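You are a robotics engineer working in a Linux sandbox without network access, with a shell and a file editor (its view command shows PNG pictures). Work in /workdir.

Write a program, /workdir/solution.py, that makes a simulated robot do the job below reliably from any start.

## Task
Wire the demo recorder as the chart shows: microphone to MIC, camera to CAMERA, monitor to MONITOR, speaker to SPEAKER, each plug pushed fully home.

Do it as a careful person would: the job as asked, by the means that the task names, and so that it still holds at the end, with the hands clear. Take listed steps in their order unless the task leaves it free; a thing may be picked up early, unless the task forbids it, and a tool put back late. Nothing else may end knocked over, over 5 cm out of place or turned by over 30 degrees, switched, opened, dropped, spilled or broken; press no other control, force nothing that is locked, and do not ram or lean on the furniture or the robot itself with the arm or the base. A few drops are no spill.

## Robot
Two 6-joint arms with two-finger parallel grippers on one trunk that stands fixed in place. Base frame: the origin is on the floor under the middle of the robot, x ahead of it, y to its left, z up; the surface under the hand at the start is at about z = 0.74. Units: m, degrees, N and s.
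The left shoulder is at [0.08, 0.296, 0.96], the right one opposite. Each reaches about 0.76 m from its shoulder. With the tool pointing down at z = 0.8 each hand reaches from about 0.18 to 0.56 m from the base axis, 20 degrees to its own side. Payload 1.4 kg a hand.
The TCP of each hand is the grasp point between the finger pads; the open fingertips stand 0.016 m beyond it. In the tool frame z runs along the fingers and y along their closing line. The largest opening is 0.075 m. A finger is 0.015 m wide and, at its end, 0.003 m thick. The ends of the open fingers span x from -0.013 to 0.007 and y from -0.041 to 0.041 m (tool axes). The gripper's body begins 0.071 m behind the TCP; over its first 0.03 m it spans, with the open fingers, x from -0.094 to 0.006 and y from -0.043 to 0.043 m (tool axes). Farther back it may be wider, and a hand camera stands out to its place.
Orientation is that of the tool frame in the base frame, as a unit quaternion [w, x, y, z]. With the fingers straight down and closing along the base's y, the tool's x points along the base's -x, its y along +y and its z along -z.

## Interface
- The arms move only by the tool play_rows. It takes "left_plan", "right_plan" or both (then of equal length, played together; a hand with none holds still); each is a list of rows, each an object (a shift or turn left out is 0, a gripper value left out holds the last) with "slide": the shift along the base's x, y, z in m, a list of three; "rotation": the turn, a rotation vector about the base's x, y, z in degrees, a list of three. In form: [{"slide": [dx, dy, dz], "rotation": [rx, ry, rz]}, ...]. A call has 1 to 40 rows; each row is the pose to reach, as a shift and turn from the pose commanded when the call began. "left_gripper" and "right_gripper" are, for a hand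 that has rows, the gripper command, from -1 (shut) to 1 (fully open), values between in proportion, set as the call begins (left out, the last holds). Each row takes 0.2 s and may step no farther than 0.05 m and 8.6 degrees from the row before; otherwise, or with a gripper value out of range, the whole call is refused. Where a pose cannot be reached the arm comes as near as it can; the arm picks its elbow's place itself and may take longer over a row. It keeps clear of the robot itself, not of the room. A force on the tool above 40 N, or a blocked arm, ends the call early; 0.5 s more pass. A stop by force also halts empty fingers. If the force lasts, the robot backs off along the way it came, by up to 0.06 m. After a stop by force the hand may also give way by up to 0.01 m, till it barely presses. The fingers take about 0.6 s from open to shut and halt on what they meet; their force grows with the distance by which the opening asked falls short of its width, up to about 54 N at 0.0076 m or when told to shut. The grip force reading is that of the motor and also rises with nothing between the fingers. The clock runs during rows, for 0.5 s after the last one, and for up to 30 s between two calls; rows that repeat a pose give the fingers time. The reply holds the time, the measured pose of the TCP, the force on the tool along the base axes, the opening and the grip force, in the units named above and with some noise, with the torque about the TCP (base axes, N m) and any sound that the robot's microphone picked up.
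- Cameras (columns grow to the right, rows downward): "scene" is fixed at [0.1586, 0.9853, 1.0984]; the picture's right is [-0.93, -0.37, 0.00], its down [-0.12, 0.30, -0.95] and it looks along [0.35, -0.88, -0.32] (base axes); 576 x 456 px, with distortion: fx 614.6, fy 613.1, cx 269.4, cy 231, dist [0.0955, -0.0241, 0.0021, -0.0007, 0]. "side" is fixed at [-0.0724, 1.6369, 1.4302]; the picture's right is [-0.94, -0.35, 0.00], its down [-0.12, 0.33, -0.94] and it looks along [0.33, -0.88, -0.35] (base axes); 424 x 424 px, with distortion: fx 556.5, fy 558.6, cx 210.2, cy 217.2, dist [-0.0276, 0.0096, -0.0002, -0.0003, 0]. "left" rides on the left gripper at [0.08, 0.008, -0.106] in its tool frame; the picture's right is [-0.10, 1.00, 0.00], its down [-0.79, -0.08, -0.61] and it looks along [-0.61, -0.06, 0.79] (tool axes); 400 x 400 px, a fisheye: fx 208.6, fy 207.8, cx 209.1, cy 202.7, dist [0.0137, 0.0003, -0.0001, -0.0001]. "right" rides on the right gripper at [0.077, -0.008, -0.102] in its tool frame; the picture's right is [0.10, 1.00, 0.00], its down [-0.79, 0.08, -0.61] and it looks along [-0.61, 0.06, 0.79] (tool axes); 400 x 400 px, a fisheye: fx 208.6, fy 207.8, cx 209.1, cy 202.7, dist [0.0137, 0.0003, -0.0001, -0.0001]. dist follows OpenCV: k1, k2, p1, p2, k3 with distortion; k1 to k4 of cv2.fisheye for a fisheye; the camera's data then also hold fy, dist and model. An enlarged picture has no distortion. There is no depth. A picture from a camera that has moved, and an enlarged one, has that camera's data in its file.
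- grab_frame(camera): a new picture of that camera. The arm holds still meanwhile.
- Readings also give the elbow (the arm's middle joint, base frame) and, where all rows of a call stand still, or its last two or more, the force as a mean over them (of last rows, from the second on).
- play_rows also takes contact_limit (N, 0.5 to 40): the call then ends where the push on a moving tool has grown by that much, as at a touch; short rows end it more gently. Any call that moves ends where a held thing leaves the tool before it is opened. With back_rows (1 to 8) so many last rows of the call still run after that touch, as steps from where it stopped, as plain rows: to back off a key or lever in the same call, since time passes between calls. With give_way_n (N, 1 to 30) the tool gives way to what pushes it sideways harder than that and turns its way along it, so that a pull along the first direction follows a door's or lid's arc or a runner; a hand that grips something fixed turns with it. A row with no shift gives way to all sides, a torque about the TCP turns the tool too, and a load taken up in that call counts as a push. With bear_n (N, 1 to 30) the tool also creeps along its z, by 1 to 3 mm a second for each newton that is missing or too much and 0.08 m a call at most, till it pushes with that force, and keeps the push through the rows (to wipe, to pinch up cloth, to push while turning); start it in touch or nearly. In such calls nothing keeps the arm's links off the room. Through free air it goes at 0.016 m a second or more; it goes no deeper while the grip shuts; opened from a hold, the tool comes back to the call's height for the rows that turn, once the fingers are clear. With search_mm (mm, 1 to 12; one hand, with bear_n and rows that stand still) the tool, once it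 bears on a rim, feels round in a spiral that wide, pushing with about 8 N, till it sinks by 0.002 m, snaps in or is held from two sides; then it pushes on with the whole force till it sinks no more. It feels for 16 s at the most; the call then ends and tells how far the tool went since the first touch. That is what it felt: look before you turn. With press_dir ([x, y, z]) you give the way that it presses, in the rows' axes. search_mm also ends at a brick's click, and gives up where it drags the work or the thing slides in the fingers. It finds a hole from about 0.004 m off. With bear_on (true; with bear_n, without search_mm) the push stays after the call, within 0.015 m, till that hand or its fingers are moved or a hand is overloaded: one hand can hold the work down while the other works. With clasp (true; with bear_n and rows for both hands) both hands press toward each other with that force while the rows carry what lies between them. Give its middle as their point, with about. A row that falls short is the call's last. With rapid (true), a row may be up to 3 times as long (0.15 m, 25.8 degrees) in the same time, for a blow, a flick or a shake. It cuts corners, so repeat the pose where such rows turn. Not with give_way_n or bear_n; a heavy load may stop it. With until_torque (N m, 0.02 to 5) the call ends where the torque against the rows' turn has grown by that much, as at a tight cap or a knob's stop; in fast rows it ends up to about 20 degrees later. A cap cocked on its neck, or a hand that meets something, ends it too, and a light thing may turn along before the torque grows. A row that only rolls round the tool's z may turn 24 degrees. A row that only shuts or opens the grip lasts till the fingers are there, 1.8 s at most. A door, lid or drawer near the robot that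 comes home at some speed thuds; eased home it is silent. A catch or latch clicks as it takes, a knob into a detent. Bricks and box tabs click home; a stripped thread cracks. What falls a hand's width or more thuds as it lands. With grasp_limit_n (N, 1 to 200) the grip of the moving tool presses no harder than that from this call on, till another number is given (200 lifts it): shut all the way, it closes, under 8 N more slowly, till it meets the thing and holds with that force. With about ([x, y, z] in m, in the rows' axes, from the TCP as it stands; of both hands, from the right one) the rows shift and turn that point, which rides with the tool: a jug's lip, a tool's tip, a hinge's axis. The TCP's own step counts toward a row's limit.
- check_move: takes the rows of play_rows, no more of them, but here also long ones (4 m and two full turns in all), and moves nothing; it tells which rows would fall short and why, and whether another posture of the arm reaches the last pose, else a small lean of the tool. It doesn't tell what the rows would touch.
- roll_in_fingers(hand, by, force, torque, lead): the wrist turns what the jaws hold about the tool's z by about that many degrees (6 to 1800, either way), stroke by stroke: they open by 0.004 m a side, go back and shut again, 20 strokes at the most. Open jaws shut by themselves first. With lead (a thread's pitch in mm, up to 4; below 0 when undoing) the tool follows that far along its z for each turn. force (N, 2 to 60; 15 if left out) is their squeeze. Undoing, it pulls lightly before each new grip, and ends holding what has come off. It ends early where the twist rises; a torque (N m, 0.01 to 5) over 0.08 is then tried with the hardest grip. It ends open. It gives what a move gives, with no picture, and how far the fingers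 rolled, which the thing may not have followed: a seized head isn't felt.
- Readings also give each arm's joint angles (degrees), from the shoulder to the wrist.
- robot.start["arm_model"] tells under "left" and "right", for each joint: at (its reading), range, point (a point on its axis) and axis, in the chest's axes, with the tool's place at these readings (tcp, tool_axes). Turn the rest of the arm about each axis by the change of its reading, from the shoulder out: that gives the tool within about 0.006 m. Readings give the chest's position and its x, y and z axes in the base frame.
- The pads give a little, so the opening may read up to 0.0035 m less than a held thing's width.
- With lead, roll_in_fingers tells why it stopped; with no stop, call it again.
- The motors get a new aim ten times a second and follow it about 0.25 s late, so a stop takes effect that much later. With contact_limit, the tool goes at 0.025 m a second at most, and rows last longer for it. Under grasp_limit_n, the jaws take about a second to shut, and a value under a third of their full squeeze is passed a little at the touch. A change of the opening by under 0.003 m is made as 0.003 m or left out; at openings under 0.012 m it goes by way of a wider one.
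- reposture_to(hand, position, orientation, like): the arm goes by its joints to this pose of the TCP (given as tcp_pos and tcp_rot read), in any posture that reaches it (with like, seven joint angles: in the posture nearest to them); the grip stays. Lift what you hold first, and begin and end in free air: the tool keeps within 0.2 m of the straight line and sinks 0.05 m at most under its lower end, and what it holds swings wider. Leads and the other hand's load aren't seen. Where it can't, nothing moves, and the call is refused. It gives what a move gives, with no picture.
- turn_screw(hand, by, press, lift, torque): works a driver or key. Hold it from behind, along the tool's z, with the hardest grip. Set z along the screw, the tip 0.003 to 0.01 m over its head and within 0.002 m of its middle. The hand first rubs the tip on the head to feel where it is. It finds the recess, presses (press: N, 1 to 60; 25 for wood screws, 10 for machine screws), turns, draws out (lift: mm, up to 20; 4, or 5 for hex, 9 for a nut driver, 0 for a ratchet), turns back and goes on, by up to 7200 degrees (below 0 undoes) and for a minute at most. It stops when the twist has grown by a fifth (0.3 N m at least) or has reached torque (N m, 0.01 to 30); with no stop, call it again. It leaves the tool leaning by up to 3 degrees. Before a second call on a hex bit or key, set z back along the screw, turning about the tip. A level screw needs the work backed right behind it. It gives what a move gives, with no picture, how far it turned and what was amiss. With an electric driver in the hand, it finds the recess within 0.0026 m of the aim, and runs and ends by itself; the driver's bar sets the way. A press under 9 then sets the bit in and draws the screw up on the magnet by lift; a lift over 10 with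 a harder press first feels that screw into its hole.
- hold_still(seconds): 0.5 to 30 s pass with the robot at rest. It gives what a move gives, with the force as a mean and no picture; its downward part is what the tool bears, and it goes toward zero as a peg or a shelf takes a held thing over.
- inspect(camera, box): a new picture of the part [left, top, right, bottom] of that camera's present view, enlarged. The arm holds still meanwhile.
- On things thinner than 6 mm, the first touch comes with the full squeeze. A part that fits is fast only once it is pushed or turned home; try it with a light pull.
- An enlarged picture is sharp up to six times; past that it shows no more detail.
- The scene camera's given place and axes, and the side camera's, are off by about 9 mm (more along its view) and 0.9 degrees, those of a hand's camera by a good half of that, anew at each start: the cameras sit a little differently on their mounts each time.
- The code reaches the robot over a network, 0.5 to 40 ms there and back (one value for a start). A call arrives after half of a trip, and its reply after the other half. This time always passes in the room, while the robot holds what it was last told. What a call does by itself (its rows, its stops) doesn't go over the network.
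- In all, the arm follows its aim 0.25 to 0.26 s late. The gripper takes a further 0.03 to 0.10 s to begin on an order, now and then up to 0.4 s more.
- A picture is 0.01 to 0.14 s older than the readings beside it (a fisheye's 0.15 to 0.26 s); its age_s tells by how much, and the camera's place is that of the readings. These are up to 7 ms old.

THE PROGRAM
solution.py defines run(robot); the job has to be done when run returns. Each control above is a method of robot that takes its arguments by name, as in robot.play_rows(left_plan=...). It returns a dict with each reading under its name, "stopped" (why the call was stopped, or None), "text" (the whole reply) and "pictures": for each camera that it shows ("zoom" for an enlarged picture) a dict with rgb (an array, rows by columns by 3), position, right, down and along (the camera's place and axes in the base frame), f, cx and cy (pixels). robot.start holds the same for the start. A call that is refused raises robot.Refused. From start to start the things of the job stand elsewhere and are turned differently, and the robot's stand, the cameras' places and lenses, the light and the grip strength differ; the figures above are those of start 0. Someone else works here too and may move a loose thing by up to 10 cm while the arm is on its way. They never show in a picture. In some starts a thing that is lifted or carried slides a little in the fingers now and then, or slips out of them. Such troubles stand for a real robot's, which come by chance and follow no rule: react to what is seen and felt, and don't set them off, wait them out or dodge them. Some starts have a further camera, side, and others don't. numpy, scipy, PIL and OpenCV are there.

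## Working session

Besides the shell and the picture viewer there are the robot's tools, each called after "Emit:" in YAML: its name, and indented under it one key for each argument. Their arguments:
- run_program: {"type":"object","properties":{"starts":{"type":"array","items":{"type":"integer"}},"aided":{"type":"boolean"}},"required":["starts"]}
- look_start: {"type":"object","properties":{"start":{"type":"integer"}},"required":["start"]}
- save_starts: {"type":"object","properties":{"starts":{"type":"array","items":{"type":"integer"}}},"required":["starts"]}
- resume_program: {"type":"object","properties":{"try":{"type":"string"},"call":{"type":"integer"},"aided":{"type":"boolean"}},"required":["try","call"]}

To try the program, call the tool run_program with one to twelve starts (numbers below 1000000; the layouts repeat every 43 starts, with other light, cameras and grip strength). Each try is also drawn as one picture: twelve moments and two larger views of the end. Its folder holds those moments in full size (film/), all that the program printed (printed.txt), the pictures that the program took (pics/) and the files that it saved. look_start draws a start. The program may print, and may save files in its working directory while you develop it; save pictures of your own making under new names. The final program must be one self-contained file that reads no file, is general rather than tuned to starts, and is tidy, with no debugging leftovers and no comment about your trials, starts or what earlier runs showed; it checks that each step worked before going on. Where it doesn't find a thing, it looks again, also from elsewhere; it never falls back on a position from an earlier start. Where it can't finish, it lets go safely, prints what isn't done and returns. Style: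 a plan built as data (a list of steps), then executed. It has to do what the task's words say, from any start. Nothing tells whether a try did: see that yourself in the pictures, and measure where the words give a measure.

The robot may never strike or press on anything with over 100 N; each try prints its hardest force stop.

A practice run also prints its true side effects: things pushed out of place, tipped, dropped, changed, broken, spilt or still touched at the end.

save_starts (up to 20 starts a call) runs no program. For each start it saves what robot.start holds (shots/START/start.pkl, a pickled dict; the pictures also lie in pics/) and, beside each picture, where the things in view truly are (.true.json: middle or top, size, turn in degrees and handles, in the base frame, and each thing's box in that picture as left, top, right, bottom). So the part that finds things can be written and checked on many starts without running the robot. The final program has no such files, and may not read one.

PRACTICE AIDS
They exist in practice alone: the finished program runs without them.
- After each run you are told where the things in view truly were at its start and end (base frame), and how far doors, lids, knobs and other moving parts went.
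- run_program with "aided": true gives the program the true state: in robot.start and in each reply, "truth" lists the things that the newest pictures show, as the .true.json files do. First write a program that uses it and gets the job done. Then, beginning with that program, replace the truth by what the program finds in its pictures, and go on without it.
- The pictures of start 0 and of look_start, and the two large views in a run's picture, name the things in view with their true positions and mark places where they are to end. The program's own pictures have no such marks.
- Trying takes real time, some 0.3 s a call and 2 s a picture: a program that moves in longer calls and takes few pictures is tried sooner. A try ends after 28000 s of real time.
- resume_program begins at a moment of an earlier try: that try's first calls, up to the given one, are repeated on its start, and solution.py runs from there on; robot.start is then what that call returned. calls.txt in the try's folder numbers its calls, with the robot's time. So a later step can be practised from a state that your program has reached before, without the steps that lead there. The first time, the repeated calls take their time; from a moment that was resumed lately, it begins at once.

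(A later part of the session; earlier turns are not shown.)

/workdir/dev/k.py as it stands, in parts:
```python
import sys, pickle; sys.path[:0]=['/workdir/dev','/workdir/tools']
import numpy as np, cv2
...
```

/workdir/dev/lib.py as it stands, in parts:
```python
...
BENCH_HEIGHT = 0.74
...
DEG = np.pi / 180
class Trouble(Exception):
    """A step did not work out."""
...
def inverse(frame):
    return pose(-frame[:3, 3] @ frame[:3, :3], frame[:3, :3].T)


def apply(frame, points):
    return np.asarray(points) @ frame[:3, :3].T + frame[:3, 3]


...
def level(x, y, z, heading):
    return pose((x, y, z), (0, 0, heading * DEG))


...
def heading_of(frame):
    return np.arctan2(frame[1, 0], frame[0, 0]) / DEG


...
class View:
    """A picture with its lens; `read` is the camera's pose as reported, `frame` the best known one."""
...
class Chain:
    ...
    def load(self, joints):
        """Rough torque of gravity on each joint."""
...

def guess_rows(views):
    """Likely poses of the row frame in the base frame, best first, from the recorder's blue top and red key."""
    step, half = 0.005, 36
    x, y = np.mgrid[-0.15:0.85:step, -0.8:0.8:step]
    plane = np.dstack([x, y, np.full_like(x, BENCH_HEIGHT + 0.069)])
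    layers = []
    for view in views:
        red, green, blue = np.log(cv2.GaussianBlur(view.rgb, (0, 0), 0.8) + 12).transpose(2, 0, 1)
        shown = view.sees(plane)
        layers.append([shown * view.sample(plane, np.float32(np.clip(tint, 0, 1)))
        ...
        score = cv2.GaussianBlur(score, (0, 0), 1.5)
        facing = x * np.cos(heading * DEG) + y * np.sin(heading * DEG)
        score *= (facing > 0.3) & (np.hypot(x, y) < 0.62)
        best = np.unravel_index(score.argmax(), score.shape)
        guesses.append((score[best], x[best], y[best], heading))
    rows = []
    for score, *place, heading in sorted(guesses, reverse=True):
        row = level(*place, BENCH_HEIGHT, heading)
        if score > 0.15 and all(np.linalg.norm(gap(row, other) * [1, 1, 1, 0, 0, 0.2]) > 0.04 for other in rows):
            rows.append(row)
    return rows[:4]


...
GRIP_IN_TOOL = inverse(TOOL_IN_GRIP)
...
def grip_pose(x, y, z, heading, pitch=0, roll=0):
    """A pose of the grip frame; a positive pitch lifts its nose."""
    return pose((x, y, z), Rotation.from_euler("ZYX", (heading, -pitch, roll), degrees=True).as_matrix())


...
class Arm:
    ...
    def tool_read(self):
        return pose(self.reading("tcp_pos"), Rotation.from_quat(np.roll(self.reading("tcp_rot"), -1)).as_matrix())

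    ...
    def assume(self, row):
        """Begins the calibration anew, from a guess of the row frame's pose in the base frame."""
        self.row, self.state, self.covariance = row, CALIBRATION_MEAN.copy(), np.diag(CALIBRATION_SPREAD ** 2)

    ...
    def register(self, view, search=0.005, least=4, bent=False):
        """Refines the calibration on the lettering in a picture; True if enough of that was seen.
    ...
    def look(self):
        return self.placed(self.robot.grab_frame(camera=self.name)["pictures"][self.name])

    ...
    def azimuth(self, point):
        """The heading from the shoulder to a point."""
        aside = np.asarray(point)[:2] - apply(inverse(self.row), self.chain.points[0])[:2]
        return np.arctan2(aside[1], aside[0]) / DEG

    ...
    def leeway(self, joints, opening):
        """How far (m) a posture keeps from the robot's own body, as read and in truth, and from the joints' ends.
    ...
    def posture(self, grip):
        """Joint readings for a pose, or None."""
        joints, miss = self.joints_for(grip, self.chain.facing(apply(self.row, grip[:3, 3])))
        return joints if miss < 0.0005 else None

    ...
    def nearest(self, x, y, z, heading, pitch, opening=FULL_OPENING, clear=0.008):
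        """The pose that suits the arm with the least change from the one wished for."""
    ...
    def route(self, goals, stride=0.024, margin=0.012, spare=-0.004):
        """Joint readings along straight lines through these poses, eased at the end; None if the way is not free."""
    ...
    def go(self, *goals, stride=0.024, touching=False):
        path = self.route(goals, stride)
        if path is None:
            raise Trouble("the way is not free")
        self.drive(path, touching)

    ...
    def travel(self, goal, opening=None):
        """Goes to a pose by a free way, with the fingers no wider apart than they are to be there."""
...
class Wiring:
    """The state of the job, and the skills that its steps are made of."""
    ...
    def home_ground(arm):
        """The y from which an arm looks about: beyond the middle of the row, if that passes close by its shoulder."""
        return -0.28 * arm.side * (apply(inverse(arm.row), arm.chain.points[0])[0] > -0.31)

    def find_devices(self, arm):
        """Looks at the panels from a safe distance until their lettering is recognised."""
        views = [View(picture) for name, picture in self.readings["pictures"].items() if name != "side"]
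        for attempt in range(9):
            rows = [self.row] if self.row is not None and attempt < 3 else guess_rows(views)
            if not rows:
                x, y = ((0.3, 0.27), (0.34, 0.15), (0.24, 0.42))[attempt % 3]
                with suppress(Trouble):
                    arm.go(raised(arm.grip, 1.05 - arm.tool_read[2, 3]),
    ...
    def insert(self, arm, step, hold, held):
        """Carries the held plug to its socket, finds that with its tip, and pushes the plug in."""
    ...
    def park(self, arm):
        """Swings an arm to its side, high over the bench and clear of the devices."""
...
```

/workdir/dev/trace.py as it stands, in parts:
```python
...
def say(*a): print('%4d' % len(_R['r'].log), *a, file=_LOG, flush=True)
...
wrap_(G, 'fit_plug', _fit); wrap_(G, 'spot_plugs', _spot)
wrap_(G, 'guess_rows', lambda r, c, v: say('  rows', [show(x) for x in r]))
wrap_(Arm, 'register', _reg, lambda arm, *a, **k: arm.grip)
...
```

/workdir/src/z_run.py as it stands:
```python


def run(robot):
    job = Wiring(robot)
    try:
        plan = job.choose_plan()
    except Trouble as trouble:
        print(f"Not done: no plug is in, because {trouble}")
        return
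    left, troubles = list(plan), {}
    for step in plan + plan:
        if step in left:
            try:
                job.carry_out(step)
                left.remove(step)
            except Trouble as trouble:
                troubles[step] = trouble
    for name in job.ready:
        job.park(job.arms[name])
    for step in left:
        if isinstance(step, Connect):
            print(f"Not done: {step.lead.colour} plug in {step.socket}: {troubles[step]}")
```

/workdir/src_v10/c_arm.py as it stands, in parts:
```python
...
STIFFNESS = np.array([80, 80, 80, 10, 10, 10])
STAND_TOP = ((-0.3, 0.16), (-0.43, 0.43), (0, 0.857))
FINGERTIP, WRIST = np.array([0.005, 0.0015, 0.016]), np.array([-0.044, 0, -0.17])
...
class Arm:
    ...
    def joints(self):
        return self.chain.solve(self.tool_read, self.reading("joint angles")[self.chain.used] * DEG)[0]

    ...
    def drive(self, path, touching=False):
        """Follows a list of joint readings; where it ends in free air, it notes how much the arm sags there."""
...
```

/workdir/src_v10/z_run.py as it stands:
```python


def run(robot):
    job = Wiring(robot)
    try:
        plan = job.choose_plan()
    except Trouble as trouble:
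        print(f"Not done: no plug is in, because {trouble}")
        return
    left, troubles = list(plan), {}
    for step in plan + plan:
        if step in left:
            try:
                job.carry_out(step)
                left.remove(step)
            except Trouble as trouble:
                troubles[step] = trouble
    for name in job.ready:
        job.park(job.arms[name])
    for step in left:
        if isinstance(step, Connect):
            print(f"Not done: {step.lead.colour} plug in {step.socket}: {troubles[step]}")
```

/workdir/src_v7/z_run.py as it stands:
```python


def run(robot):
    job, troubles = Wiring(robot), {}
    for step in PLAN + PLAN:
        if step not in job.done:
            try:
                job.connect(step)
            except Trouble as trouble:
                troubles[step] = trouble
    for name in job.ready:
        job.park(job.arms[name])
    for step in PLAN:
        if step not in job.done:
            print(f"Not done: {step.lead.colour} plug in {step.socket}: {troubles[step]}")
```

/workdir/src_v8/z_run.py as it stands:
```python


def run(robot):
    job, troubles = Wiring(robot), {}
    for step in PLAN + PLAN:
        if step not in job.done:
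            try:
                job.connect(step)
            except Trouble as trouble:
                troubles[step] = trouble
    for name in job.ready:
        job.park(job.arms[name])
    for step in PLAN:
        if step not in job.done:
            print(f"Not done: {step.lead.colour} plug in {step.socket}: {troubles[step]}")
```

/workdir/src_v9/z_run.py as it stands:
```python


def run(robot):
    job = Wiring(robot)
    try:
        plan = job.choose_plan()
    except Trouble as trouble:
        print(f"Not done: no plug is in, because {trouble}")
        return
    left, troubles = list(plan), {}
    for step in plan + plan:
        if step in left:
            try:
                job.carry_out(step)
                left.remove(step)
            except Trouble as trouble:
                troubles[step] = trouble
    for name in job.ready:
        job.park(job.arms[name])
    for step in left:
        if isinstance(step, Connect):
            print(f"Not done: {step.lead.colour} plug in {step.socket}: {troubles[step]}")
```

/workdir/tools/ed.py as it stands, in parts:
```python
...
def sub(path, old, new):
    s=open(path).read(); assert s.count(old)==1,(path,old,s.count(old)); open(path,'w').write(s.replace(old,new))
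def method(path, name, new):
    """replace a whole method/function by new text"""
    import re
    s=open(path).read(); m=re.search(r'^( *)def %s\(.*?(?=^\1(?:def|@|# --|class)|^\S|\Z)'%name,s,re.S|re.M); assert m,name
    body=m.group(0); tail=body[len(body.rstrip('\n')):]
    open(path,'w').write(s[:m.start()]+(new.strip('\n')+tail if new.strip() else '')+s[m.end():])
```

```bash
cd /workdir; cat > /tmp/e.py <<'E'
import sys; sys.path.insert(0,'/workdir/tools')
from ed import *
sub(B,'''def guess_rows(views):
    """Likely poses of the row frame in the base frame, best first, from the recorder's blue top and red key."""''',
'''def guess_rows(views, least):
    """Poses of the row frame in the base frame that score this much on the recorder's blue top, best first."""''')
sub(B,"if score > 0.15 and all(","if score > least and all(")
method(J,'find_devices','''
    def look_round(self, arm, y):
        """Lifts the hand far above all that stands on the bench and moves it to this y; what the cameras show then."""
        with suppress(Trouble):
            arm.go(*(inverse(arm.row) @ level(*place, 1.1, 0) for place in (arm.tool_read[:2, 3], (0.29, y))))
        return [View(self.robot.grab_frame(camera=name)["pictures"][name]) for name in ("scene", arm.name)]

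    def find_devices(self, arm):
        """Looks at the panels from a safe distance until their lettering is recognised."""
        views = [View(picture) for picture in self.readings["pictures"].values()]
        for attempt in range(12):
            rows = [self.row] if self.row is not None and attempt < 3 else guess_rows(views, 0.3 / (1 + attempt / 3))
            if not rows or attempt % 4 == 3:
                views += self.look_round(arm, arm.side * (0.12, 0.3, 0.02)[attempt % 3])
                continue
            row = rows[attempt // 4 % len(rows)]
            for each in self.arms.values():
                if each.name not in self.ready:
                    each.assume(row)
                if each is not arm:
                    self.park(each)
            with suppress(Trouble):
                y = self.home_ground(arm) + arm.side * (0.13, 0.03, 0.22)[attempt % 4]
                arm.travel(arm.nearest(-0.13, y, 0.17, 0, 4))
            view = arm.look()
            for turn in (0, 6, -6, 12, -12):
                arm.assume(row @ level(0, 0, 0, turn))
                if arm.register(view, 0.08, 8):
                    row = arm.tool_read @ GRIP_IN_TOOL @ inverse(arm.grip)
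                    self.row = level(*row[:2, 3], BENCH_HEIGHT, heading_of(row))
                    return
            view.frame = view.read
            views.append(view)
        raise Trouble("the devices were not found")
''')
sub(T,"lambda r, c, v: say('  rows'","lambda r, c, *v: say('  rows'")
E
python3 /tmp/e.py; tools/build.sh src/z_run.py; cd dev; cat > t_lr.py <<'E'
from lib import *
import pickle,sys,os
class R:
    class Refused(Exception): pass
    def check_move(self,**k): return {'text':'ok'}
for s in sys.argv[1:] or sorted(os.listdir('/workdir/shots'),key=int)[::4]:
    r=R(); r.start=pickle.load(open(f'/workdir/shots/{s}/start.pkl','rb')); j=Wiring(r); o=[]
    for arm in j.arms.values():
        for y in (0.12,0.3,0.02):
            p=arm.route([inverse(arm.row) @ level(*place, 1.1, 0) for place in (arm.tool_read[:2, 3], (0.29, arm.side*y))])
            o.append('no' if p is None else '%d'%(1e3*min(arm.leeway(q,0.075) for q in p)))
    print(s,j.arms['left'].tool_read[:3,3].round(3),*o)
E
OMP_NUM_THREADS=1 python3 t_lr.py 58 15 10 39 0 1 2 3 4 5 6 7 8 9 29 35 36
```

```text
58 [0.156 0.545 0.983] no no no 20 2 no
15 [0.156 0.538 0.979] no no no 33 2 no
10 [0.071 0.572 1.014] no no no no no no
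39 [0.268 0.364 0.982] no 0 no 21 2 no
0 [0.317 0.235 0.982] 33 3 no 5 7 no
1 [0.251 0.476 1.01 ] no 3 no 2 -1 no
2 [0.295 0.158 0.983] 33 3 no 4 1 no
3 [0.292 0.162 0.983] 33 3 no no 3 no
4 [0.304 0.255 1.018] 20 4 no 6 2 no
5 [0.269 0.053 0.984] 1 1 no 33 2 no
6 [0.31  0.131 0.983] 33 3 no no 2 no
7 [0.293 0.156 1.03 ] 5 2 no no 2 no
8 [0.305 0.132 1.007] 24 3 no no 2 no
9 [0.317 0.101 0.984] 33 2 no no 2 no
29 [0.299 0.146 0.984] 33 2 no no 2 no
35 [0.232 0.499 1.002] no -3 no 2 3 no
36 [0.252 0.479 1.008] no 2 no no 2 no
```

```bash
cd /workdir/dev; cat > t_lr2.py <<'E'
from lib import *
import pickle,sys,os
np.set_printoptions(suppress=True,precision=3,linewidth=200)
class R:
    class Refused(Exception): pass
    def check_move(self,**k): return {'text':'ok'}
r=R(); r.start=pickle.load(open(f'/workdir/shots/58/start.pkl','rb')); j=Wiring(r); a=j.arms['left']
print(a.chain.limits.T/DEG, a.joints/DEG, a.chain.points)
for x in (0.3,0.34,0.38):
  for z in (1.04,1.07,1.1):
    for p in (0,10,-10):
        q=a.posture(grip_pose(x,0.296,z,0,p)); print(x,z,p,None if q is None else (q/DEG).round())
E
OMP_NUM_THREADS=1 python3 t_lr2.py
```

```text
[[-148.  -88.    2.  -88.    2. -118.]
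 [ 173.  118.  175.   88.  178.  118.]] [-60.068   1.939 102.05   75.621  90.23  -59.502] [[0.06  0.3   0.919]
 [0.07  0.317 0.96 ]
 [0.074 0.325 1.224]
 [0.2   0.543 1.223]
 [0.22  0.578 1.149]
 [0.2   0.544 1.114]]
0.3 1.04 0 [  1. -26. 111.  62.  91.   1.]
0.3 1.04 10 [  1. -36. 120.  53.  91.   1.]
0.3 1.04 -10 [  1. -16. 102.  72.  90.   1.]
0.3 1.07 0 [  1. -24. 102.  68.  91.   1.]
0.3 1.07 10 [  1. -33. 112.  58.  91.   1.]
0.3 1.07 -10 [  1. -14.  93.  78.  90.   1.]
0.3 1.1 0 [  1. -21.  93.  75.  91.   1.]
0.3 1.1 10 [  1. -30. 103.  64.  91.   1.]
0.3 1.1 -10 [  1. -11.  83.  85.  90.   1.]
0.34 1.04 0 [  1. -18. 106.  59.  91.   1.]
0.34 1.04 10 [  1. -27. 116.  48.  91.   1.]
0.34 1.04 -10 [ 1. -8. 96. 70. 90.  1.]
0.34 1.07 0 [  1. -16.  98.  65.  91.   1.]
0.34 1.07 10 [  1. -25. 108.  54.  91.   1.]
0.34 1.07 -10 [ 1. -6. 86. 77. 90.  1.]
0.34 1.1 0 [  1. -13.  88.  72.  91.   1.]
0.34 1.1 10 [  1. -23.  99.  60.  91.   1.]
0.34 1.1 -10 [ 1. -3. 76. 84. 90.  1.]
0.38 1.04 0 [  1.  -9. 100.  57.  90.   1.]
0.38 1.04 10 [  1. -19. 111.  44.  91.   1.]
0.38 1.04 -10 [ 1.  0. 88. 69. 90.  1.]
0.38 1.07 0 [ 1. -7. 91. 63. 90.  1.]
0.38 1.07 10 [  1. -17. 103.  51.  91.   1.]
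0.38 1.07 -10 [ 1.  3. 78. 76. 90.  1.]
0.38 1.1 0 [ 1. -5. 81. 71. 90.  1.]
0.38 1.1 10 [  1. -15.  95.  57.  91.   1.]
0.38 1.1 -10 [ 1.  6. 67. 84. 90.  1.]
```

```bash
cd /workdir; cat > /tmp/e.py <<'E'
import sys; sys.path.insert(0,'/workdir/tools')
from ed import *
sub(J,'''        with suppress(Trouble):
            arm.go(*(inverse(arm.row) @ level(*place, 1.1, 0) for place in (arm.tool_read[:2, 3], (0.29, y))))
''','''        places = apply(inverse(arm.row), [(*arm.tool_read[:2, 3], 1.1), (0.3, y, 1.1)])
        with suppress(Trouble):
            arm.go(*(grip_pose(*place, arm.azimuth(place), 4) for place in places))
''')
sub(J,"arm.side * (0.12, 0.3, 0.02)[attempt % 3])","arm.side * (0.2, 0.38, 0.08)[attempt % 3])")
E
python3 /tmp/e.py; tools/build.sh src/z_run.py; cd dev; cat > t_lr.py <<'E'
from lib import *
import pickle,sys,os
class R:
    class Refused(Exception): pass
    def check_move(self,**k): return {'text':'ok'}
for s in sys.argv[1:] or sorted(os.listdir('/workdir/shots'),key=int)[::4]:
    r=R(); r.start=pickle.load(open(f'/workdir/shots/{s}/start.pkl','rb')); j=Wiring(r); o=[]
    for arm in j.arms.values():
        for y in (0.2,0.38,0.08):
            places = apply(inverse(arm.row), [(*arm.tool_read[:2, 3], 1.1), (0.3, y*arm.side, 1.1)])
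            p=arm.route([grip_pose(*place, arm.azimuth(place), 4) for place in places])
            o.append('no' if p is None else '%d'%(1e3*min(arm.leeway(q,0.075) for q in p)))
    print(s,j.arms['left'].tool_read[:3,3].round(3),*o)
E
OMP_NUM_THREADS=1 python3 t_lr.py 58 15 10 39 0 1 2 3 4 5 6 7 8 9 29 35 36
```

```text
58 [0.156 0.545 0.983] no 3 no 17 21 20
15 [0.156 0.538 0.979] no 4 no 28 21 76
10 [0.071 0.572 1.014] no no no 11 1 11
39 [0.268 0.364 0.982] no no no 18 21 21
0 [0.317 0.235 0.982] 29 16 33 6 26 3
1 [0.251 0.476 1.01 ] no 19 no 3 no 3
2 [0.295 0.158 0.983] 29 7 43 28 -1 46
3 [0.292 0.162 0.983] 29 6 39 -2 21 no
4 [0.304 0.255 1.018] 18 12 18 7 21 6
5 [0.269 0.053 0.984] 28 0 43 28 5 41
6 [0.31  0.131 0.983] 29 12 51 no 20 no
7 [0.293 0.156 1.03 ] 6 6 6 -1 10 no
8 [0.305 0.132 1.007] 25 10 25 -3 21 no
9 [0.317 0.101 0.984] 28 12 42 no 19 no
29 [0.299 0.146 0.984] 28 8 52 no 20 no
35 [0.232 0.499 1.002] no 18 no 4 21 1
36 [0.252 0.479 1.008] no 20 no no 20 no
```

```bash
cd /workdir; cat > /tmp/e.py <<'E'
import sys; sys.path.insert(0,'/workdir/tools')
from ed import *
method(J,'look_round','''
    def look_round(self, arm, y):
        """Lifts the hand far above all that stands on the bench and swings it toward this y; the views from there."""
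        now, facing = arm.joints, arm.chain.facing(np.array((0.3, y)))
        with suppress(Trouble):
            arm.drive([np.r_[joints[0], HIGH_POSTURE, joints[5]] for joints in (now, facing)])
        return [View(self.robot.grab_frame(camera=name)["pictures"][name]) for name in ("scene", arm.name)]
''')
sub(C,'''STAND_TOP = (''','''# The four middle joints while the hand is 0.36 m over the bench and looks ahead.
HIGH_POSTURE = np.array([-24, 96, 71, 90]) * DEG
STAND_TOP = (''')
E
python3 /tmp/e.py; cat dev/_opt.py; cat > dev/_noside.py <<'E'

GIVE_UP = 5
_init = Wiring.__init__
def _i2(self, robot):
    _init(self, robot); self.readings['pictures'] = {k: v for k, v in self.readings['pictures'].items() if k != 'side'}
Wiring.__init__ = _i2
E
tools/build.sh src/z_run.py dev/_noside.py dev/trace.py; sed -n 90,140p dev/trace.py
```

```text
GIVE_UP=5
wrap_(Wiring, 'turn_round', lambda r, c, job, arm, *a: say(' laid', show(arm.grip)))
wrap_(Wiring, 'recover', None, lambda job, arm, step: (say(' recover w %.1f' % (arm.opening * 1000)), keep('recover', arm.look())))
wrap_(Wiring, 'push', lambda r, c, job, arm, tip, seen, places, forces: _R.update(push='F %.0f f %s w %.1f' % (np.max(forces), arm.reading('force').round(), arm.opening * 1000) + (' from %s' % ((seen[:3, 3] - places[0]) * 1000) if caller() == 'touch' else '')))
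wrap_(Wiring, 'feel', lambda r, c, *a: say('  ' + caller(), show(r), _R.pop('push', '')))
for n in ('enter', 'press_home', 'touch'): wrap_(Wiring, n)
RESUME = globals().get('RESUME')
_choose = Wiring.choose_plan
def _plan(self):
    plan = (LEFT_HANDED_PLAN if self.row[1, 0] > 0.4 else TWO_HANDED_PLAN) if RESUME else _choose(self)
    say('plan of', len(plan))
    return [s for s in plan if nm(s) not in _R.get('done', [])][:globals().get('STEPS', 99)]
Wiring.choose_plan = _plan
_init = Wiring.__init__
def _new(self, robot):
    if RESUME: restore(self, RESUME)
    else: _init(self, robot)
    _R['job'] = self
Wiring.__init__ = _new
_run = run
def run(robot):
    _R['r'] = robot = Recorder(robot); t0 = time.time()
    try: _run(robot)
    except Exception: traceback.print_exc(file=_LOG); raise
    finally:
        say('real %.0f s cpu %.0f s' % (time.time() - t0, time.process_time()))
        pickle.dump(KEEP, open('keep.pkl', 'wb')); pickle.dump(robot.log, open('log.pkl', 'wb'))
class GiveUp(Exception): pass
_recover = Wiring.recover
def _rec(self, arm, step):
    _R['nrec'] = _R.get('nrec', 0) + 1
    _recover(self, arm, step)
    if _R['nrec'] >= globals().get('GIVE_UP', 999): say('GIVING UP'); raise GiveUp()
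Wiring.recover = _rec
_run2 = run
def run(robot):
    with suppress(GiveUp): _run2(robot)
```

```bash
cd /workdir; sed -i 's/_init\b/_init0/g; s/__init0__/__init__/g' dev/_noside.py; cat dev/_noside.py; tools/build.sh src/z_run.py dev/_noside.py dev/trace.py
```

```text
GIVE_UP = 5
_init0 = Wiring.__init__
def _i2(self, robot):
    _init0(self, robot); self.readings['pictures'] = {k: v for k, v in self.readings['pictures'].items() if k != 'side'}
Wiring.__init__ = _i2
```

Emit:
run_program:
  starts: [58,101,96,125]

```text
start 58: the program ran to its end; ended at 898 s after 764 calls; force stops 3, the hardest at 40 N; side effects: none; picture: runs/047_start58/film.png
truly, at the start (base frame, m): red microphone lead middle [0.147, 0.609, 0.744]; red microphone plug middle [0.068, 0.486, 0.747], turned 137.0 degrees; red microphone plug middle [0.263, 0.698, 0.747], turned -43.0 degrees; grey video lead middle [0.064, 0.653, 0.743]; grey video plug middle [0.001, 0.533, 0.746], turned 142.0 degrees; grey video plug middle [0.167, 0.742, 0.746], turned -38.0 degrees; black video lead middle [0.69, 0.042, 0.744]; black video plug middle [0.593, -0.054, 0.746], turned 145.0 degrees; black video plug middle [0.745, 0.166, 0.746], turned -34.0 degrees; green speaker lead middle [0.739, 0.164, 0.743]; green speaker plug middle [0.661, 0.05, 0.746], turned 156.0 degrees; green speaker plug middle [0.771, 0.299, 0.746], turned -24.0 degrees
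truly, at the end (base frame, m): red microphone lead middle [0.208, 0.433, 0.78]; red microphone plug middle [0.179, 0.519, 0.78], turned -46.0 degrees; red microphone plug middle [0.3, 0.398, 0.78], turned -45.0 degrees; grey video lead middle [0.233, 0.35, 0.763]; grey video plug middle [0.234, 0.449, 0.78], turned -46.0 degrees; grey video plug middle [0.333, 0.351, 0.781], turned -45.0 degrees; black video lead middle [0.368, 0.213, 0.766]; black video plug middle [0.372, 0.311, 0.78], turned -44.0 degrees; black video plug middle [0.47, 0.214, 0.781], turned -45.0 degrees; green speaker lead middle [0.744, 0.161, 0.743]; green speaker plug middle [0.671, 0.042, 0.746], turned 158.0 degrees; green speaker plug middle [0.77, 0.297, 0.746], turned -23.0 degrees; mixing palette middle [1.078, -0.083, 0.929], turned -44.0 degrees

start 101: the program ran to its end; ended at 1058 s after 847 calls; force stops 0; side effects: none; picture: runs/047_start101/film.png
truly, at the start (base frame, m): red microphone lead middle [0.147, 0.609, 0.744]; red microphone plug middle [0.068, 0.486, 0.747], turned 137.0 degrees; red microphone plug middle [0.263, 0.698, 0.747], turned -43.0 degrees; grey video lead middle [0.064, 0.653, 0.743]; grey video plug middle [0.001, 0.533, 0.746], turned 142.0 degrees; grey video plug middle [0.167, 0.742, 0.746], turned -38.0 degrees; black video lead middle [0.69, 0.042, 0.744]; black video plug middle [0.593, -0.054, 0.746], turned 145.0 degrees; black video plug middle [0.745, 0.166, 0.746], turned -34.0 degrees; green speaker lead middle [0.739, 0.164, 0.743]; green speaker plug middle [0.661, 0.05, 0.746], turned 156.0 degrees; green speaker plug middle [0.771, 0.299, 0.746], turned -24.0 degrees
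truly, at the end (base frame, m): red microphone lead middle [0.207, 0.433, 0.78]; red microphone plug middle [0.179, 0.519, 0.78], turned -46.0 degrees; red microphone plug middle [0.3, 0.398, 0.78], turned -45.0 degrees; grey video lead middle [0.233, 0.349, 0.763]; grey video plug middle [0.235, 0.449, 0.78], turned -45.0 degrees; grey video plug middle [0.333, 0.351, 0.781], turned -45.0 degrees; black video lead middle [0.37, 0.214, 0.764]; black video plug middle [0.372, 0.311, 0.78], turned -44.0 degrees; black video plug middle [0.47, 0.214, 0.78], turned -45.0 degrees; green speaker lead middle [0.427, 0.166, 0.768]; green speaker plug middle [0.414, 0.273, 0.78], turned -44.0 degrees; green speaker plug middle [0.538, 0.149, 0.78], turned -45.0 degrees

start 96: the program ran to its end; ended at 720 s after 741 calls; force stops 3, the hardest at 42 N; side effects: none; picture: runs/047_start96/film.png
truly, at the start (base frame, m): red microphone lead middle [0.179, 0.596, 0.744]; red microphone plug middle [0.102, 0.471, 0.747], turned 138.0 degrees; red microphone plug middle [0.294, 0.686, 0.747], turned -42.0 degrees; grey video lead middle [0.153, 0.69, 0.743]; grey video plug middle [0.115, 0.559, 0.746], turned 153.0 degrees; grey video plug middle [0.236, 0.797, 0.746], turned -27.0 degrees; black video lead middle [0.734, 0.09, 0.743]; black video plug middle [0.628, 0.004, 0.746], turned 140.0 degrees; black video plug middle [0.8, 0.208, 0.746], turned -40.0 degrees; green speaker lead middle [0.703, 0.133, 0.743]; green speaker plug middle [0.603, 0.037, 0.746], turned 145.0 degrees; green speaker plug middle [0.76, 0.259, 0.746], turned -35.0 degrees
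truly, at the end (base frame, m): red microphone lead middle [0.218, 0.434, 0.814]; red microphone plug middle [0.18, 0.519, 0.78], turned -44.0 degrees; red microphone plug middle [0.3, 0.398, 0.78], turned -46.0 degrees; grey video lead middle [0.363, 0.21, 0.761]; grey video plug middle [0.474, 0.143, 0.75], turned -175.0 degrees; grey video plug middle [0.327, 0.306, 0.765], turned 24.0 degrees; black video lead middle [0.734, 0.09, 0.743]; black video plug middle [0.628, 0.004, 0.746], turned 140.0 degrees; black video plug middle [0.8, 0.208, 0.746], turned -40.0 degrees; green speaker lead middle [0.703, 0.133, 0.743]; green speaker plug middle [0.603, 0.037, 0.746], turned 145.0 degrees; green speaker plug middle [0.76, 0.259, 0.746], turned -35.0 degrees

start 125: the program ran to its end; ended at 1122 s after 988 calls; force stops 1, the hardest at 40 N; side effects: none; picture: runs/047_start125/film.png
truly, at the start (base frame, m): red microphone lead middle [0.244, 0.53, 0.767]; red microphone plug middle [0.125, 0.451, 0.747], turned 127.0 degrees; red microphone plug middle [0.355, 0.625, 0.747], turned -53.0 degrees; grey video lead middle [0.04, 0.695, 0.743]; grey video plug middle [-0.007, 0.568, 0.746], turned 149.0 degrees; grey video plug middle [0.131, 0.796, 0.746], turned -31.0 degrees; black video lead middle [0.681, 0.03, 0.743]; black video plug middle [0.577, -0.058, 0.746], turned 141.0 degrees; black video plug middle [0.745, 0.15, 0.746], turned -39.0 degrees; green speaker lead middle [0.651, 0.115, 0.743]; green speaker plug middle [0.523, 0.061, 0.746], turned 124.0 degrees; green speaker plug middle [0.75, 0.211, 0.746], turned -56.0 degrees
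truly, at the end (base frame, m): red microphone lead middle [0.187, 0.409, 0.762]; red microphone plug middle [0.18, 0.519, 0.78], turned -45.0 degrees; red microphone plug middle [0.3, 0.398, 0.78], turned 135.0 degrees; grey video lead middle [0.232, 0.35, 0.763]; grey video plug middle [0.235, 0.449, 0.78], turned -46.0 degrees; grey video plug middle [0.333, 0.351, 0.78], turned -45.0 degrees; black video lead middle [0.368, 0.214, 0.766]; black video plug middle [0.372, 0.311, 0.78], turned -45.0 degrees; black video plug middle [0.469, 0.214, 0.78], turned -46.0 degrees; green speaker lead middle [0.427, 0.166, 0.768]; green speaker plug middle [0.414, 0.274, 0.78], turned -45.0 degrees; green speaker plug middle [0.538, 0.149, 0.78], turned -45.0 degrees; wiring chart middle [0.631, 0.502, 0.873], turned -47.0 degrees
```

```bash
cd /workdir; cat tools/sum.sh; tools/sum.sh 047 | cut -c1-260 | head -80
```

```text
#!/bin/bash
# sum.sh RUN: per start, troubles and notable events
for d in /workdir/runs/$1_start*; do s=${d##*start}; echo "== $s (L$((s%43))) $(grep -c DONE $d/trace.txt)/8 $(grep real $d/trace.txt | cut -c1-24) $(cat $d/printed.txt | cut -c1-90 | head -3 | tr '\n' ';')"
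awk '/== step/{st=$4} /!!/{m=$0; sub(/.*!! [^ ]* /,"",m); n=split($3,p,"/"); k=st":"p[n]":"substr(m,1,32); if(!(k in c))o[++i]=k; c[k]++} /laid aside/{k=st":ASIDE"; if(!(k in c))o[++i]=k; c[k]++} /tipped/{k=st":TIP"; if(!(k in c))o[++i]=k; c[k]++} /thud/{k=st":THUD"; if(!(k in c))o[++i]=k; c[k]++} / laid \(/{t[st]++; if(t[st]>1||st~/^[a-z]/){k=st":turn"; if(!(k in c))o[++i]=k; c[k]++}} /Traceback/{print "TRACEBACK"} END{for(j=1;j<=i;j++) if(o[j]!~/press_home|follow/) printf "%s%s; ", o[j], (c[o[j]]>1?" x"c[o[j]]:""); if(i)print ""}' $d/trace.txt; done
== 101 (L15) 8/8  847 real 1376 s cpu 85  
microphone:push:the left arm was stopped: stoppe x5; SPEAKER:take:the fingers did not get the plug; SPEAKER:take:something lies under the fingers; SPEAKER:turn; 
== 125 (L39) 8/8  988 real 1473 s cpu 70  
microphone:push:the left arm was stopped: stoppe x5; camera:push:the left arm fell short x3; SPEAKER:turn; 
== 58 (L15) 6/8  764 real 1158 s cpu 93  
TRACEBACK
TRACEBACK
microphone:push:the left arm was stopped: stoppe x5; camera:push:the left arm was stopped: stoppe; SPEAKER:take:something lies under the fingers x3; SPEAKER:take:the fingers did not get the plug x2; 
== 96 (L10) 2/8  741 real 1119 s cpu 60  
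TRACEBACK
TRACEBACK
microphone:push:the left arm was stopped: stoppe x4; camera:push:the left arm fell short x6; camera:drive:the left arm fell short; camera:see_hold:the plug has slid in the fingers; camera:drive:the left arm was held up x5; camera:choose_hold:the arm has no roo
```

```bash
cd /workdir; head -20 runs/047_start58/trace.txt | cut -c1-170; echo ...; awk '/== step SPEAKER/{p=1} p' runs/047_start58/trace.txt | grep -v "fit#" | cut -c1-190 | head -70
```

```text
   0   rows []
   3   rows ['(350.0 270.0 740.0 | 75.0 0.0 0.0)', '(375.0 380.0 740.0 | -9.0 0.0 0.0)', '(365.0 370.0 740.0 | 3.0 0.0 0.0)', '(420.0 260.0 740.0 | 69.0 0.0 0.0)']
   7   reg#0 find_devices False [0. 0. 0. 0. 0. 0.]
   7   reg#1 find_devices False [0. 0. 0. 0. 0. 0.]
   7   reg#2 find_devices False [0. 0. 0. 0. 0. 0.]
   7   reg#3 find_devices False [0. 0. 0. 0. 0. 0.]
   7   reg#4 find_devices False [0. 0. 0. 0. 0. 0.]
   7   rows ['(355.0 270.0 740.0 | 75.0 0.0 0.0)', '(375.0 380.0 740.0 | -9.0 0.0 0.0)', '(425.0 260.0 740.0 | 72.0 0.0 0.0)', '(365.0 370.0 740.0 | 3.0 0.0 0.0)']
  11   reg#5 find_devices False [0. 0. 0. 0. 0. 0.]
  11   reg#6 find_devices False [0. 0. 0. 0. 0. 0.]
  11   reg#7 find_devices False [0. 0. 0. 0. 0. 0.]
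  11   reg#8 find_devices False [0. 0. 0. 0. 0. 0.]
  11   reg#9 find_devices False [0. 0. 0. 0. 0. 0.]
  11   rows ['(365.0 365.0 740.0 | 39.0 0.0 0.0)', '(365.0 380.0 740.0 | 27.0 0.0 0.0)', '(365.0 350.0 740.0 | 51.0 0.0 0.0)', '(370.0 390.0 740.0 | 15.0 0.0 0.0)']
  14   rows ['(365.0 365.0 740.0 | 39.0 0.0 0.0)', '(365.0 375.0 740.0 | 27.0 0.0 0.0)', '(370.0 390.0 740.0 | 9.0 0.0 0.0)', '(365.0 345.0 740.0 | 51.0 0.0 0.0)']
  17   reg#10 find_devices False [0. 0. 0. 0. 0. 0.]
  17   reg#11 find_devices True [-14.8  49.2   5.8  -2.5   0.1 -13.1]
  19   reg#12 calibrate True [ 3.5 -2.1 -5.1  0.  -0.3 -0. ]
  21   reg#13 calibrate True [ 0.4  2.8  0.3  0.9 -0.   0.4]
  23   tips True [-2.  -0.5 -4.4 -0.1 -0.5  0.1]
...
 664 == step SPEAKER
 665   LAG survey/look_down/travel/drive [ 0.   2.  -4.   2.4  0.6 -0.1] [-5.2  2.7  0.5]
 666   spot#150 [('0.92', '4 -418 -160')]
 667  plug (3.6 -418.2 5.8 | -157.9 0.3 0.0)
 668  use Hold(pitch=0, pinch=0.007, short=0, roll=0) room 110.0
 676 !! carry_out/connect/turn_round/take something lies under the fingers
 676  recover w 36.4
 684   spot#158 [('0.91', '6 -417 -160')]
 685  plug (4.8 -418.5 6.0 | -156.2 0.9 -0.1)
 686  use Hold(pitch=0, pinch=0.007, short=0, roll=0) room 108.6
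 698 !! carry_out/connect/turn_round/take the fingers did not get the plug
 698  recover w 0.0
 707   spot#163 [('0.91', '8 -425 -160')]
 708  plug (6.8 -426.0 6.0 | -157.7 0.6 -0.0)
 709  use Hold(pitch=0, pinch=0.007, short=0, roll=0) room 108.7
 720 !! carry_out/connect/turn_round/take something lies under the fingers
 720  recover w 37.1
 725   LAG carry_out/recover/drive [-0.1  1.6 -4.8  2.3 -0.1 -0. ] [-4.5  1.8  0.2]
 730   spot#168 [('0.92', '7 -425 -160')]
 731  plug (6.7 -425.7 5.9 | -157.6 0.8 -0.1)
 732  use Hold(pitch=0, pinch=0.007, short=0, roll=0) room 109.3
 741 !! carry_out/connect/turn_round/take the fingers did not get the plug
 741  recover w 0.0
 746   LAG survey/look_down/travel/drive [ 0.2  1.9 -3.7  2.   0.2  0.1] [-1.4  0.1 -3. ]
 748   spot#173 [('0.88', '8 -428 -160')]
 749  plug (7.2 -429.0 5.9 | -155.3 0.6 -0.0)
 750  use Hold(pitch=0, pinch=0.007, short=0, roll=0) room 109.0
 759 !! carry_out/connect/turn_round/take something lies under the fingers
 759  recover w 38.9
 764 GIVING UP
Traceback (most recent call last):
  File "solution.py", line 1742, in carry_out
    if (self.connect if plugging else self.fetch)(arm, step):
       ~~~~~~~~~~~~~~~~~~~~~~~~~~~~~~~~~~~~~~~~~~^^^^^^^^^^^
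  File "solution.py", line 1825, in g
    r = f(*a, **k)
  File "solution.py", line 1719, in connect
    self.turn_round(arm, step, plug)
    ~~~~~~~~~~~~~~~^^^^^^^^^^^^^^^^^
  File "solution.py", line 1825, in g
    r = f(*a, **k)
  File "solution.py", line 1394, in turn_round
    self.take(arm, step.lead, plug, grip)
    ~~~~~~~~~^^^^^^^^^^^^^^^^^^^^^^^^^^^^
  File "solution.py", line 1825, in g
    r = f(*a, **k)
  File "solution.py", line 1344, in take
    raise Cramped("something lies under the fingers")
<run_path>.Cramped: something lies under the fingers

During handling of the above exception, another exception occurred:

Traceback (most recent call last):
  File "solution.py", line 1904, in run
    try: _run(robot)
         ~~~~^^^^^^^
  File "solution.py", line 1779, in run
    job.carry_out(step)
    ~~~~~~~~~~~~~^^^^^^
  File "solution.py", line 1825, in g
    r = f(*a, **k)
  File "solution.py", line 1747, in carry_out
    self.recover(arm, step)
    ~~~~~~~~~~~~^^^^^^^^^^^
  File "solution.py", line 1914, in _rec
    if _R['nrec'] >= globals().get('GIVE_UP', 999): say('GIVING UP'); raise GiveUp()
                                                                      ^^^^^^^^^^^^^^
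<run_path>.GiveUp
 764 real 1158 s cpu 93 s
```

```bash
cd /workdir; awk '/== step camera/{p=1} p' runs/047_start96/trace.txt | grep -v "fit#\|spot#" | cut -c1-200 | head -90
```

```text
 340 == step camera
 343  plug (-65.0 -0.8 5.7 | 75.2 1.0 -5.0)
 351  use Hold(pitch=-20, pinch=0.013, short=0, roll=0) room 12.5
 359  took at (-68.1 -12.4 5.2 | 61.2 15.0 0.0) w 20.2
 361  hold (13.2 -0.1 3.8 | -0.2 -6.3 -0.5)
 374    [play_rows] left hand out of reach, approached as far as the arm can: row 2 (row 2: the arm would meet the robot's body; short by 0.003 m and 7.0 degrees)
 374 !! carry_out/connect/insert/measure_hold/touch/push the left arm fell short
 380  hold (12.4 -0.1 3.8 | -0.0 -6.6 0.1)
 393    [play_rows] left hand out of reach, approached as far as the arm can: row 2 (row 2: the arm would meet the robot's body; short by 0.003 m and 7.0 degrees)
 393 !! carry_out/connect/insert/measure_hold/touch/push the left arm fell short
 399  hold (12.5 -0.1 3.8 | 0.0 -6.5 0.1)
 412    [play_rows] left hand out of reach, approached as far as the arm can: row 2 (row 2: the arm would meet the robot's body; short by 0.003 m and 7.0 degrees)
 412 !! carry_out/connect/insert/measure_hold/touch/push the left arm fell short
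 412  recover w 20.2
 429   LAG recover/lay_out/go/drive [ 2.4  2.9 -3.   4.4  0.5  3.1] [ 3.4 -1.2 -1.5]
 432   LAG recover/lay_out/lay_down/drive [ 1.1  0.3 -1.2  3.5  0.2  0.4] [-0.4 -1.  -2. ]
 432  laid out (-61.0 7.0 65.1 | 64.7 27.4 -9.2)
 436   LAG survey/look_down/travel/drive [-0.7 -2.4  3.1 -4.4  0.8 -0.1] [-2.9 -0.7 -0.3]
 441    [play_rows] left hand out of reach, approached as far as the arm can: row 1 (row 1: the arm can't take that pose from this posture; short by 0.013 m and 1.0 degrees)
 441 !! carry_out/connect/find_plug/survey/look_down/travel/drive the left arm fell short
 446   LAG survey/look_down/travel/drive [ 0.3 -1.1  3.8 -3.   0.6  0.4] [-7.9  3.  -2.7]
 448  plug (-111.5 -251.1 6.1 | -82.6 -0.8 2.2)
 458  use Hold(pitch=-17, pinch=0.011, short=0, roll=0) room 10.6
 460   LAG connect/take/travel/drive [-0.6  0.1  2.4 -5.1 -1.8 -0.2] [-0.3  1.3  2. ]
 465   LAG connect/take/go/drive [-0.  -0.3  1.  -3.7 -0.2 -0.2] [-1.3  0.9 -1.5]
 465  took at (-112.7 -241.2 5.1 | -82.6 17.0 0.0) w 19.8
 466   LAG insert/carry/travel/drive [ 1.3 -0.  -2.9  2.2  1.1  2. ] [ 0.  -1.1  1.4]
 467 !! carry_out/connect/insert/measure_hold/see_hold the plug has slid in the fingers
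 467  recover w 19.8
 482   LAG recover/lay_out/go/drive [ 0.3  4.  -5.4  5.6 -0.3  0.2] [ 2.2 -1.2 -1. ]
 485   LAG recover/lay_out/lay_down/drive [ 0.8  2.6 -3.6  3.5 -0.1 -0.1] [-0.3 -0.6 -3.7]
 485  laid out (-86.5 21.7 62.8 | 65.4 26.8 -9.8)
 489   LAG survey/look_down/travel/drive [-1.1 -3.6  2.6 -4.   0.8 -0.9] [-4.   0.1 -0.4]
 492  plug (-77.9 37.4 5.9 | 77.7 0.9 -5.8)
 501  use Hold(pitch=-15, pinch=0.009, short=0, roll=0) room 7.0
 506   LAG connect/take/travel/drive [ 0.5  1.8 -2.7  2.  -1.   1.5] [-0.1  1.8  2.5]
 513  took at (-79.6 29.5 5.0 | 70.7 18.0 0.0) w 20.5
 515   LAG insert/carry/travel/drive [-0.1 -4.   3.6 -4.2  0.7 -1.4] [-0.2 -0.2  0.6]
 516  hold (6.5 0.2 3.4 | -0.2 -12.5 0.1)
 523   LAG touch/stand_off/travel/drive [-1.3 -3.4  3.4 -3.9 -0.4 -1.3] [-0.4 -0.2  3.3]
 534   touch (1.0 165.9 50.7 | 0.3 0.3 -0.3) F 4 f [-7. -6.  1.] w 20.2 from [-6.3 -0.9 -0.4]
 535  hold (5.3 0.3 3.9 | -0.4 -12.3 0.2)
 548    [play_rows] left hand out of reach, approached as far as the arm can: row 5 (row 5: the arm would meet the robot's body; short by 0.009 m and 2.0 degrees)
 548 !! carry_out/connect/insert/enter/touch/push the left arm fell short
 558  hold (4.9 0.3 4.3 | -0.3 -12.6 0.4)
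 575   touch (0.5 164.9 49.3 | 0.3 0.2 -0.4) F 4 f [-6. -8.  0.] w 20.2 from [-4.2  0.3  1. ]
 576  hold (4.3 0.3 4.6 | -0.2 -12.6 0.2)
 589    [play_rows] left hand out of reach, approached as far as the arm can: row 5 (row 5: the arm would meet the robot's body; short by 0.007 m and 1.0 degrees)
 589 !! carry_out/connect/insert/enter/touch/push the left arm fell short
 599  hold (3.0 0.5 5.0 | -0.6 -12.2 0.2)
 619   touch (-1.0 165.6 50.5 | -0.2 1.0 -0.1) F 4 f [-5. -6. -1.] w 20.2 from [-4.  -0.5  1.1]
 620  hold (4.1 0.5 4.5 | -0.4 -12.5 0.1)
 633    [play_rows] left hand out of reach, approached as far as the arm can: row 6 (row 6: the arm would meet the robot's body; short by 0.006 m and 1.0 degrees)
 633 !! carry_out/connect/insert/enter/touch/push the left arm fell short
 633  recover w 20.2
 653 !! carry_out/recover/lay_out/go/drive the left arm was held up
 656 !! carry_out/recover/drive the left arm was held up
 657   LAG survey/look_down/travel/drive [ 1.3  1.7 -0.1  2.6  1.5  0.9] [-4.5 -0.7 -0.2]
 661   LAG survey/look_down/travel/drive [-0.5 -0.5  3.9 -1.6  0.4 -1.3] [-8.7  6.5 -2.2]
 663  plug (-57.1 -426.9 9.0 | -175.2 -0.3 97.5)
 671  use Hold(pitch=-20, pinch=0.013, short=0, roll=0) room 12.7
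 674 !! carry_out/connect/turn_round/take/travel/drive the left arm was held up
 674  recover w 37.1
 678   LAG carry_out/recover/drive [ 0.1  4.2 -3.3  3.4  0.3 -0. ] [ 4.7 -5.2  0. ]
 680   LAG survey/look_down/travel/drive [-0.1 -2.3  5.2 -2.6 -0.1  0.1] [-8.1  6.4 -0.9]
 683   LAG survey/look_down/travel/drive [ 0.3 -0.5  2.7 -0.7  0.1  0.1] [ 8.7 -7.4  1. ]
 685  plug (-49.9 -431.9 4.6 | -170.9 4.0 -5.9)
 702  use Hold(pitch=-20, pinch=0.013, short=0, roll=0) room 13.7
 707 !! carry_out/connect/turn_round/take/travel/drive the left arm was held up
 707  recover w 37.1
 712 !! carry_out/recover/drive the left arm was held up
 715   LAG survey/look_down/travel/drive [-0.2 -1.1  3.3 -0.7 -0.1  0. ] [-7.1  5.7 -1. ]
 721  plug (-53.7 -428.4 8.8 | -174.8 0.3 98.6)
 737 !! carry_out/connect/choose_hold the arm has no room before the socket
 737  recover w 37.1
 741 GIVING UP
Traceback (most recent call last):
  File "solution.py", line 1742, in carry_out
    if (self.connect if plugging else self.fetch)(arm, step):
       ~~~~~~~~~~~~~~~~~~~~~~~~~~~~~~~~~~~~~~~~~~^^^^^^^^^^^
  File "solution.py", line 1825, in g
    r = f(*a, **k)
  File "solution.py", line 1715, in connect
    hold = self.choose_hold(arm, step, -0.006)
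  File "solution.py", line 1825, in g
    r = f(*a, **k)
  File "solution.py", line 1458, in choose_hold
    raise Trouble("the arm has no room before the socket")
<run_path>.Trouble: the arm has no room before the socket
```

```bash
cd /workdir; cat dev/t_log.py; cd dev; OMP_NUM_THREADS=1 python3 t_log.py 047_start58 663 677 | cut -c1-220; awk '/== step SPEAKER/{p=1} p' ../runs/047_start58/trace.txt | grep "fit#" | head -12 | cut -c1-150; grep -n "def follow" -A22 ../src_v7/c_arm.py
```

```text
# t_log.py RUN a b : calls with joint readings
import pickle,sys,numpy as np
np.set_printoptions(suppress=True,precision=1,linewidth=200)
L=pickle.load(open(f'/workdir/runs/{sys.argv[1]}/log.pkl','rb'))
for i in range(int(sys.argv[2]),int(sys.argv[3])):
    if L[i] is None: continue
    n,k,r=L[i]; h='right' if 'right_plan' in k else 'left'
    if n=='play_rows':
        p=k[h+'_plan']; print(i+1,len(p),np.array(p[-1]['slide'])*1000,np.array(p[-1]['rotation']),'->',np.array(r[h+'_tcp_pos'])*1000,np.array(r[h+'_joint angles']),np.array(r[h+'_force']).round(),r[h+'_width'])
    elif n=='check_move': print(i+1,'check',r['text'][:90].replace('\n','|'))
    else: print(i+1,n)
664 inspect
665 18 [ 132.2 -140.2   -3.1] [  0.1 -16.8 -65. ] -> [562.1  38.5 848.6] [28.1 55.9  0.  54.  41.5 94.3  8.6] [-5.  3.  0.] 0.0749
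666 grab_frame
667 inspect
668 4 [0. 0. 0.] [0. 0. 0.] -> [562.6  37.7 848.6] [28.2 56.2  0.  53.6 41.6 94.3  8.6] [-8.  4. -0.] 0.0281
669 check every row is in reach
670 check every row is in reach
671 check every row is in reach
672 17 [ 86.   16.5 -85. ] [ -6.6 -20.4  48. ] -> [649.1  48.9 769.5] [ 28.9  75.7   0.   40.4  27.  123.5  48. ] [-4.  2.  2.] 0.0281
673 4 [0. 0. 0.] [0. 0. 0.] -> [649.6  49.3 770. ] [ 28.8  75.6   0.   40.3  27.1 123.4  47.9] [-2.  1.  0.] 0.0364
674 grab_frame
675 inspect
676 8 [15.8 -2.1 -6.3] [-2.9 -2.7  0. ] -> [662.7  47.3 759.9] [ 28.4  78.2   0.   39.1  22.4 123.4  48.2] [-6.  2.  1.] 0.0364
677 grab_frame
 667   fit#151 identify (3.6 -418.2 5.8 | -157.9 0.3 0.0) q 0.97 rel (0.7 0.5 -0.1 | 2.1 0.3 0.0)
 667   fit#152 identify (3.6 -418.3 5.7 | 20.5 -0.1 0.0) q 0.76 rel (-0.7 -0.6 -0.3 | 0.5 -0.1 0.0)
 675   fit#153 take (3.2 -418.5 6.0 | -156.3 0.4 -0.0) q 0.90 rel (0.5 0.1 0.1 | 1.7 0.4 -0.0)
 675   fit#154 take (2.5 -418.2 6.2 | -155.8 0.8 -6.4) q 0.94 rel (1.3 -0.4 -1.8 | 2.1 -7.2 -6.7)
 675   fit#155 take (2.1 -418.1 6.3 | -154.7 1.1 7.1) q 0.95 rel (2.3 -0.7 -3.3 | 3.3 -14.9 6.2)
 675   fit#156 take (0.4 -416.5 7.1 | -152.4 3.5 4.7) q 0.80 rel (4.6 -2.8 -4.8 | 5.8 -20.4 2.3)
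 685   fit#159 identify (4.8 -418.5 6.0 | -156.2 0.9 -0.1) q 0.97 rel (1.6 0.6 0.1 | 3.8 0.9 -0.1)
 685   fit#160 identify (4.9 -418.7 5.8 | 21.5 -0.2 0.0) q 0.72 rel (-1.6 -0.8 -0.2 | 1.5 -0.2 0.0)
 693   fit#161 take (2.8 -419.4 6.1 | -155.7 0.9 0.0) q 0.93 rel (2.2 0.1 0.1 | 0.6 0.9 0.0)
 708   fit#164 identify (6.8 -426.0 6.0 | -157.7 0.6 -0.0) q 0.98 rel (1.2 0.4 0.1 | 2.3 0.6 -0.0)
 708   fit#165 identify (7.0 -426.1 5.9 | 20.0 -0.0 0.0) q 0.71 rel (-1.0 -0.5 -0.1 | 0.0 -0.0 0.0)
 718   fit#166 take (8.6 -425.8 6.2 | -156.5 1.1 0.0) q 0.95 rel (-1.8 0.5 0.3 | 1.2 1.1 0.0)
245:    def follow(self, targets, rest=2, **options):
246-        """Sends the motors through these aims (joint angles), with what the arm sags added."""
247-        aims = [self.chain.forward(self.aim)[0]]
248-        for target in targets:
249-            before, self.aim = self.aim, target + self.sag
250-            step = gap(self.chain.forward(self.aim)[0], aims[-1])
251-            parts = int(max(np.linalg.norm(step[:3]) / 0.042, np.linalg.norm(step[3:]) / (7.8 * DEG))) + 1
252-            aims += [self.chain.forward(aim)[0] for aim in np.linspace(before, self.aim, parts + 1)[1:]]
253-        aims += aims[-1:] * rest
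254-        while len(aims) > 1:
255-            count = next((k for k in range(2, len(aims)) if k > 40
256-                          or np.linalg.norm(gap(aims[k], aims[0])[3:]) > 150 * DEG), len(aims))
257-            reply = self.play([gap(goal, aims[0]) for goal in aims[1:count]], **options)
258-            self.heard_snap |= "snap" in reply["text"]
259-            if reply["stopped"] or "out of reach" in reply["text"]:
260-                self.aim, self.lead = self.joints, np.zeros(6)
261-                raise Trouble(f"the {self.name} arm was stopped: {reply['stopped'] or 'out of reach'}")
262-            aims = aims[count - 1:]
263-
264-    def led(self, path):
265-        """Aims for a list of joint readings: each joint is led by its friction in the way that it moves."""
266-        anchor, aims = self.joints, []
267-        friction = FRICTION + FRICTION_PER_LOAD * np.abs(self.chain.load(path[-1]))
```

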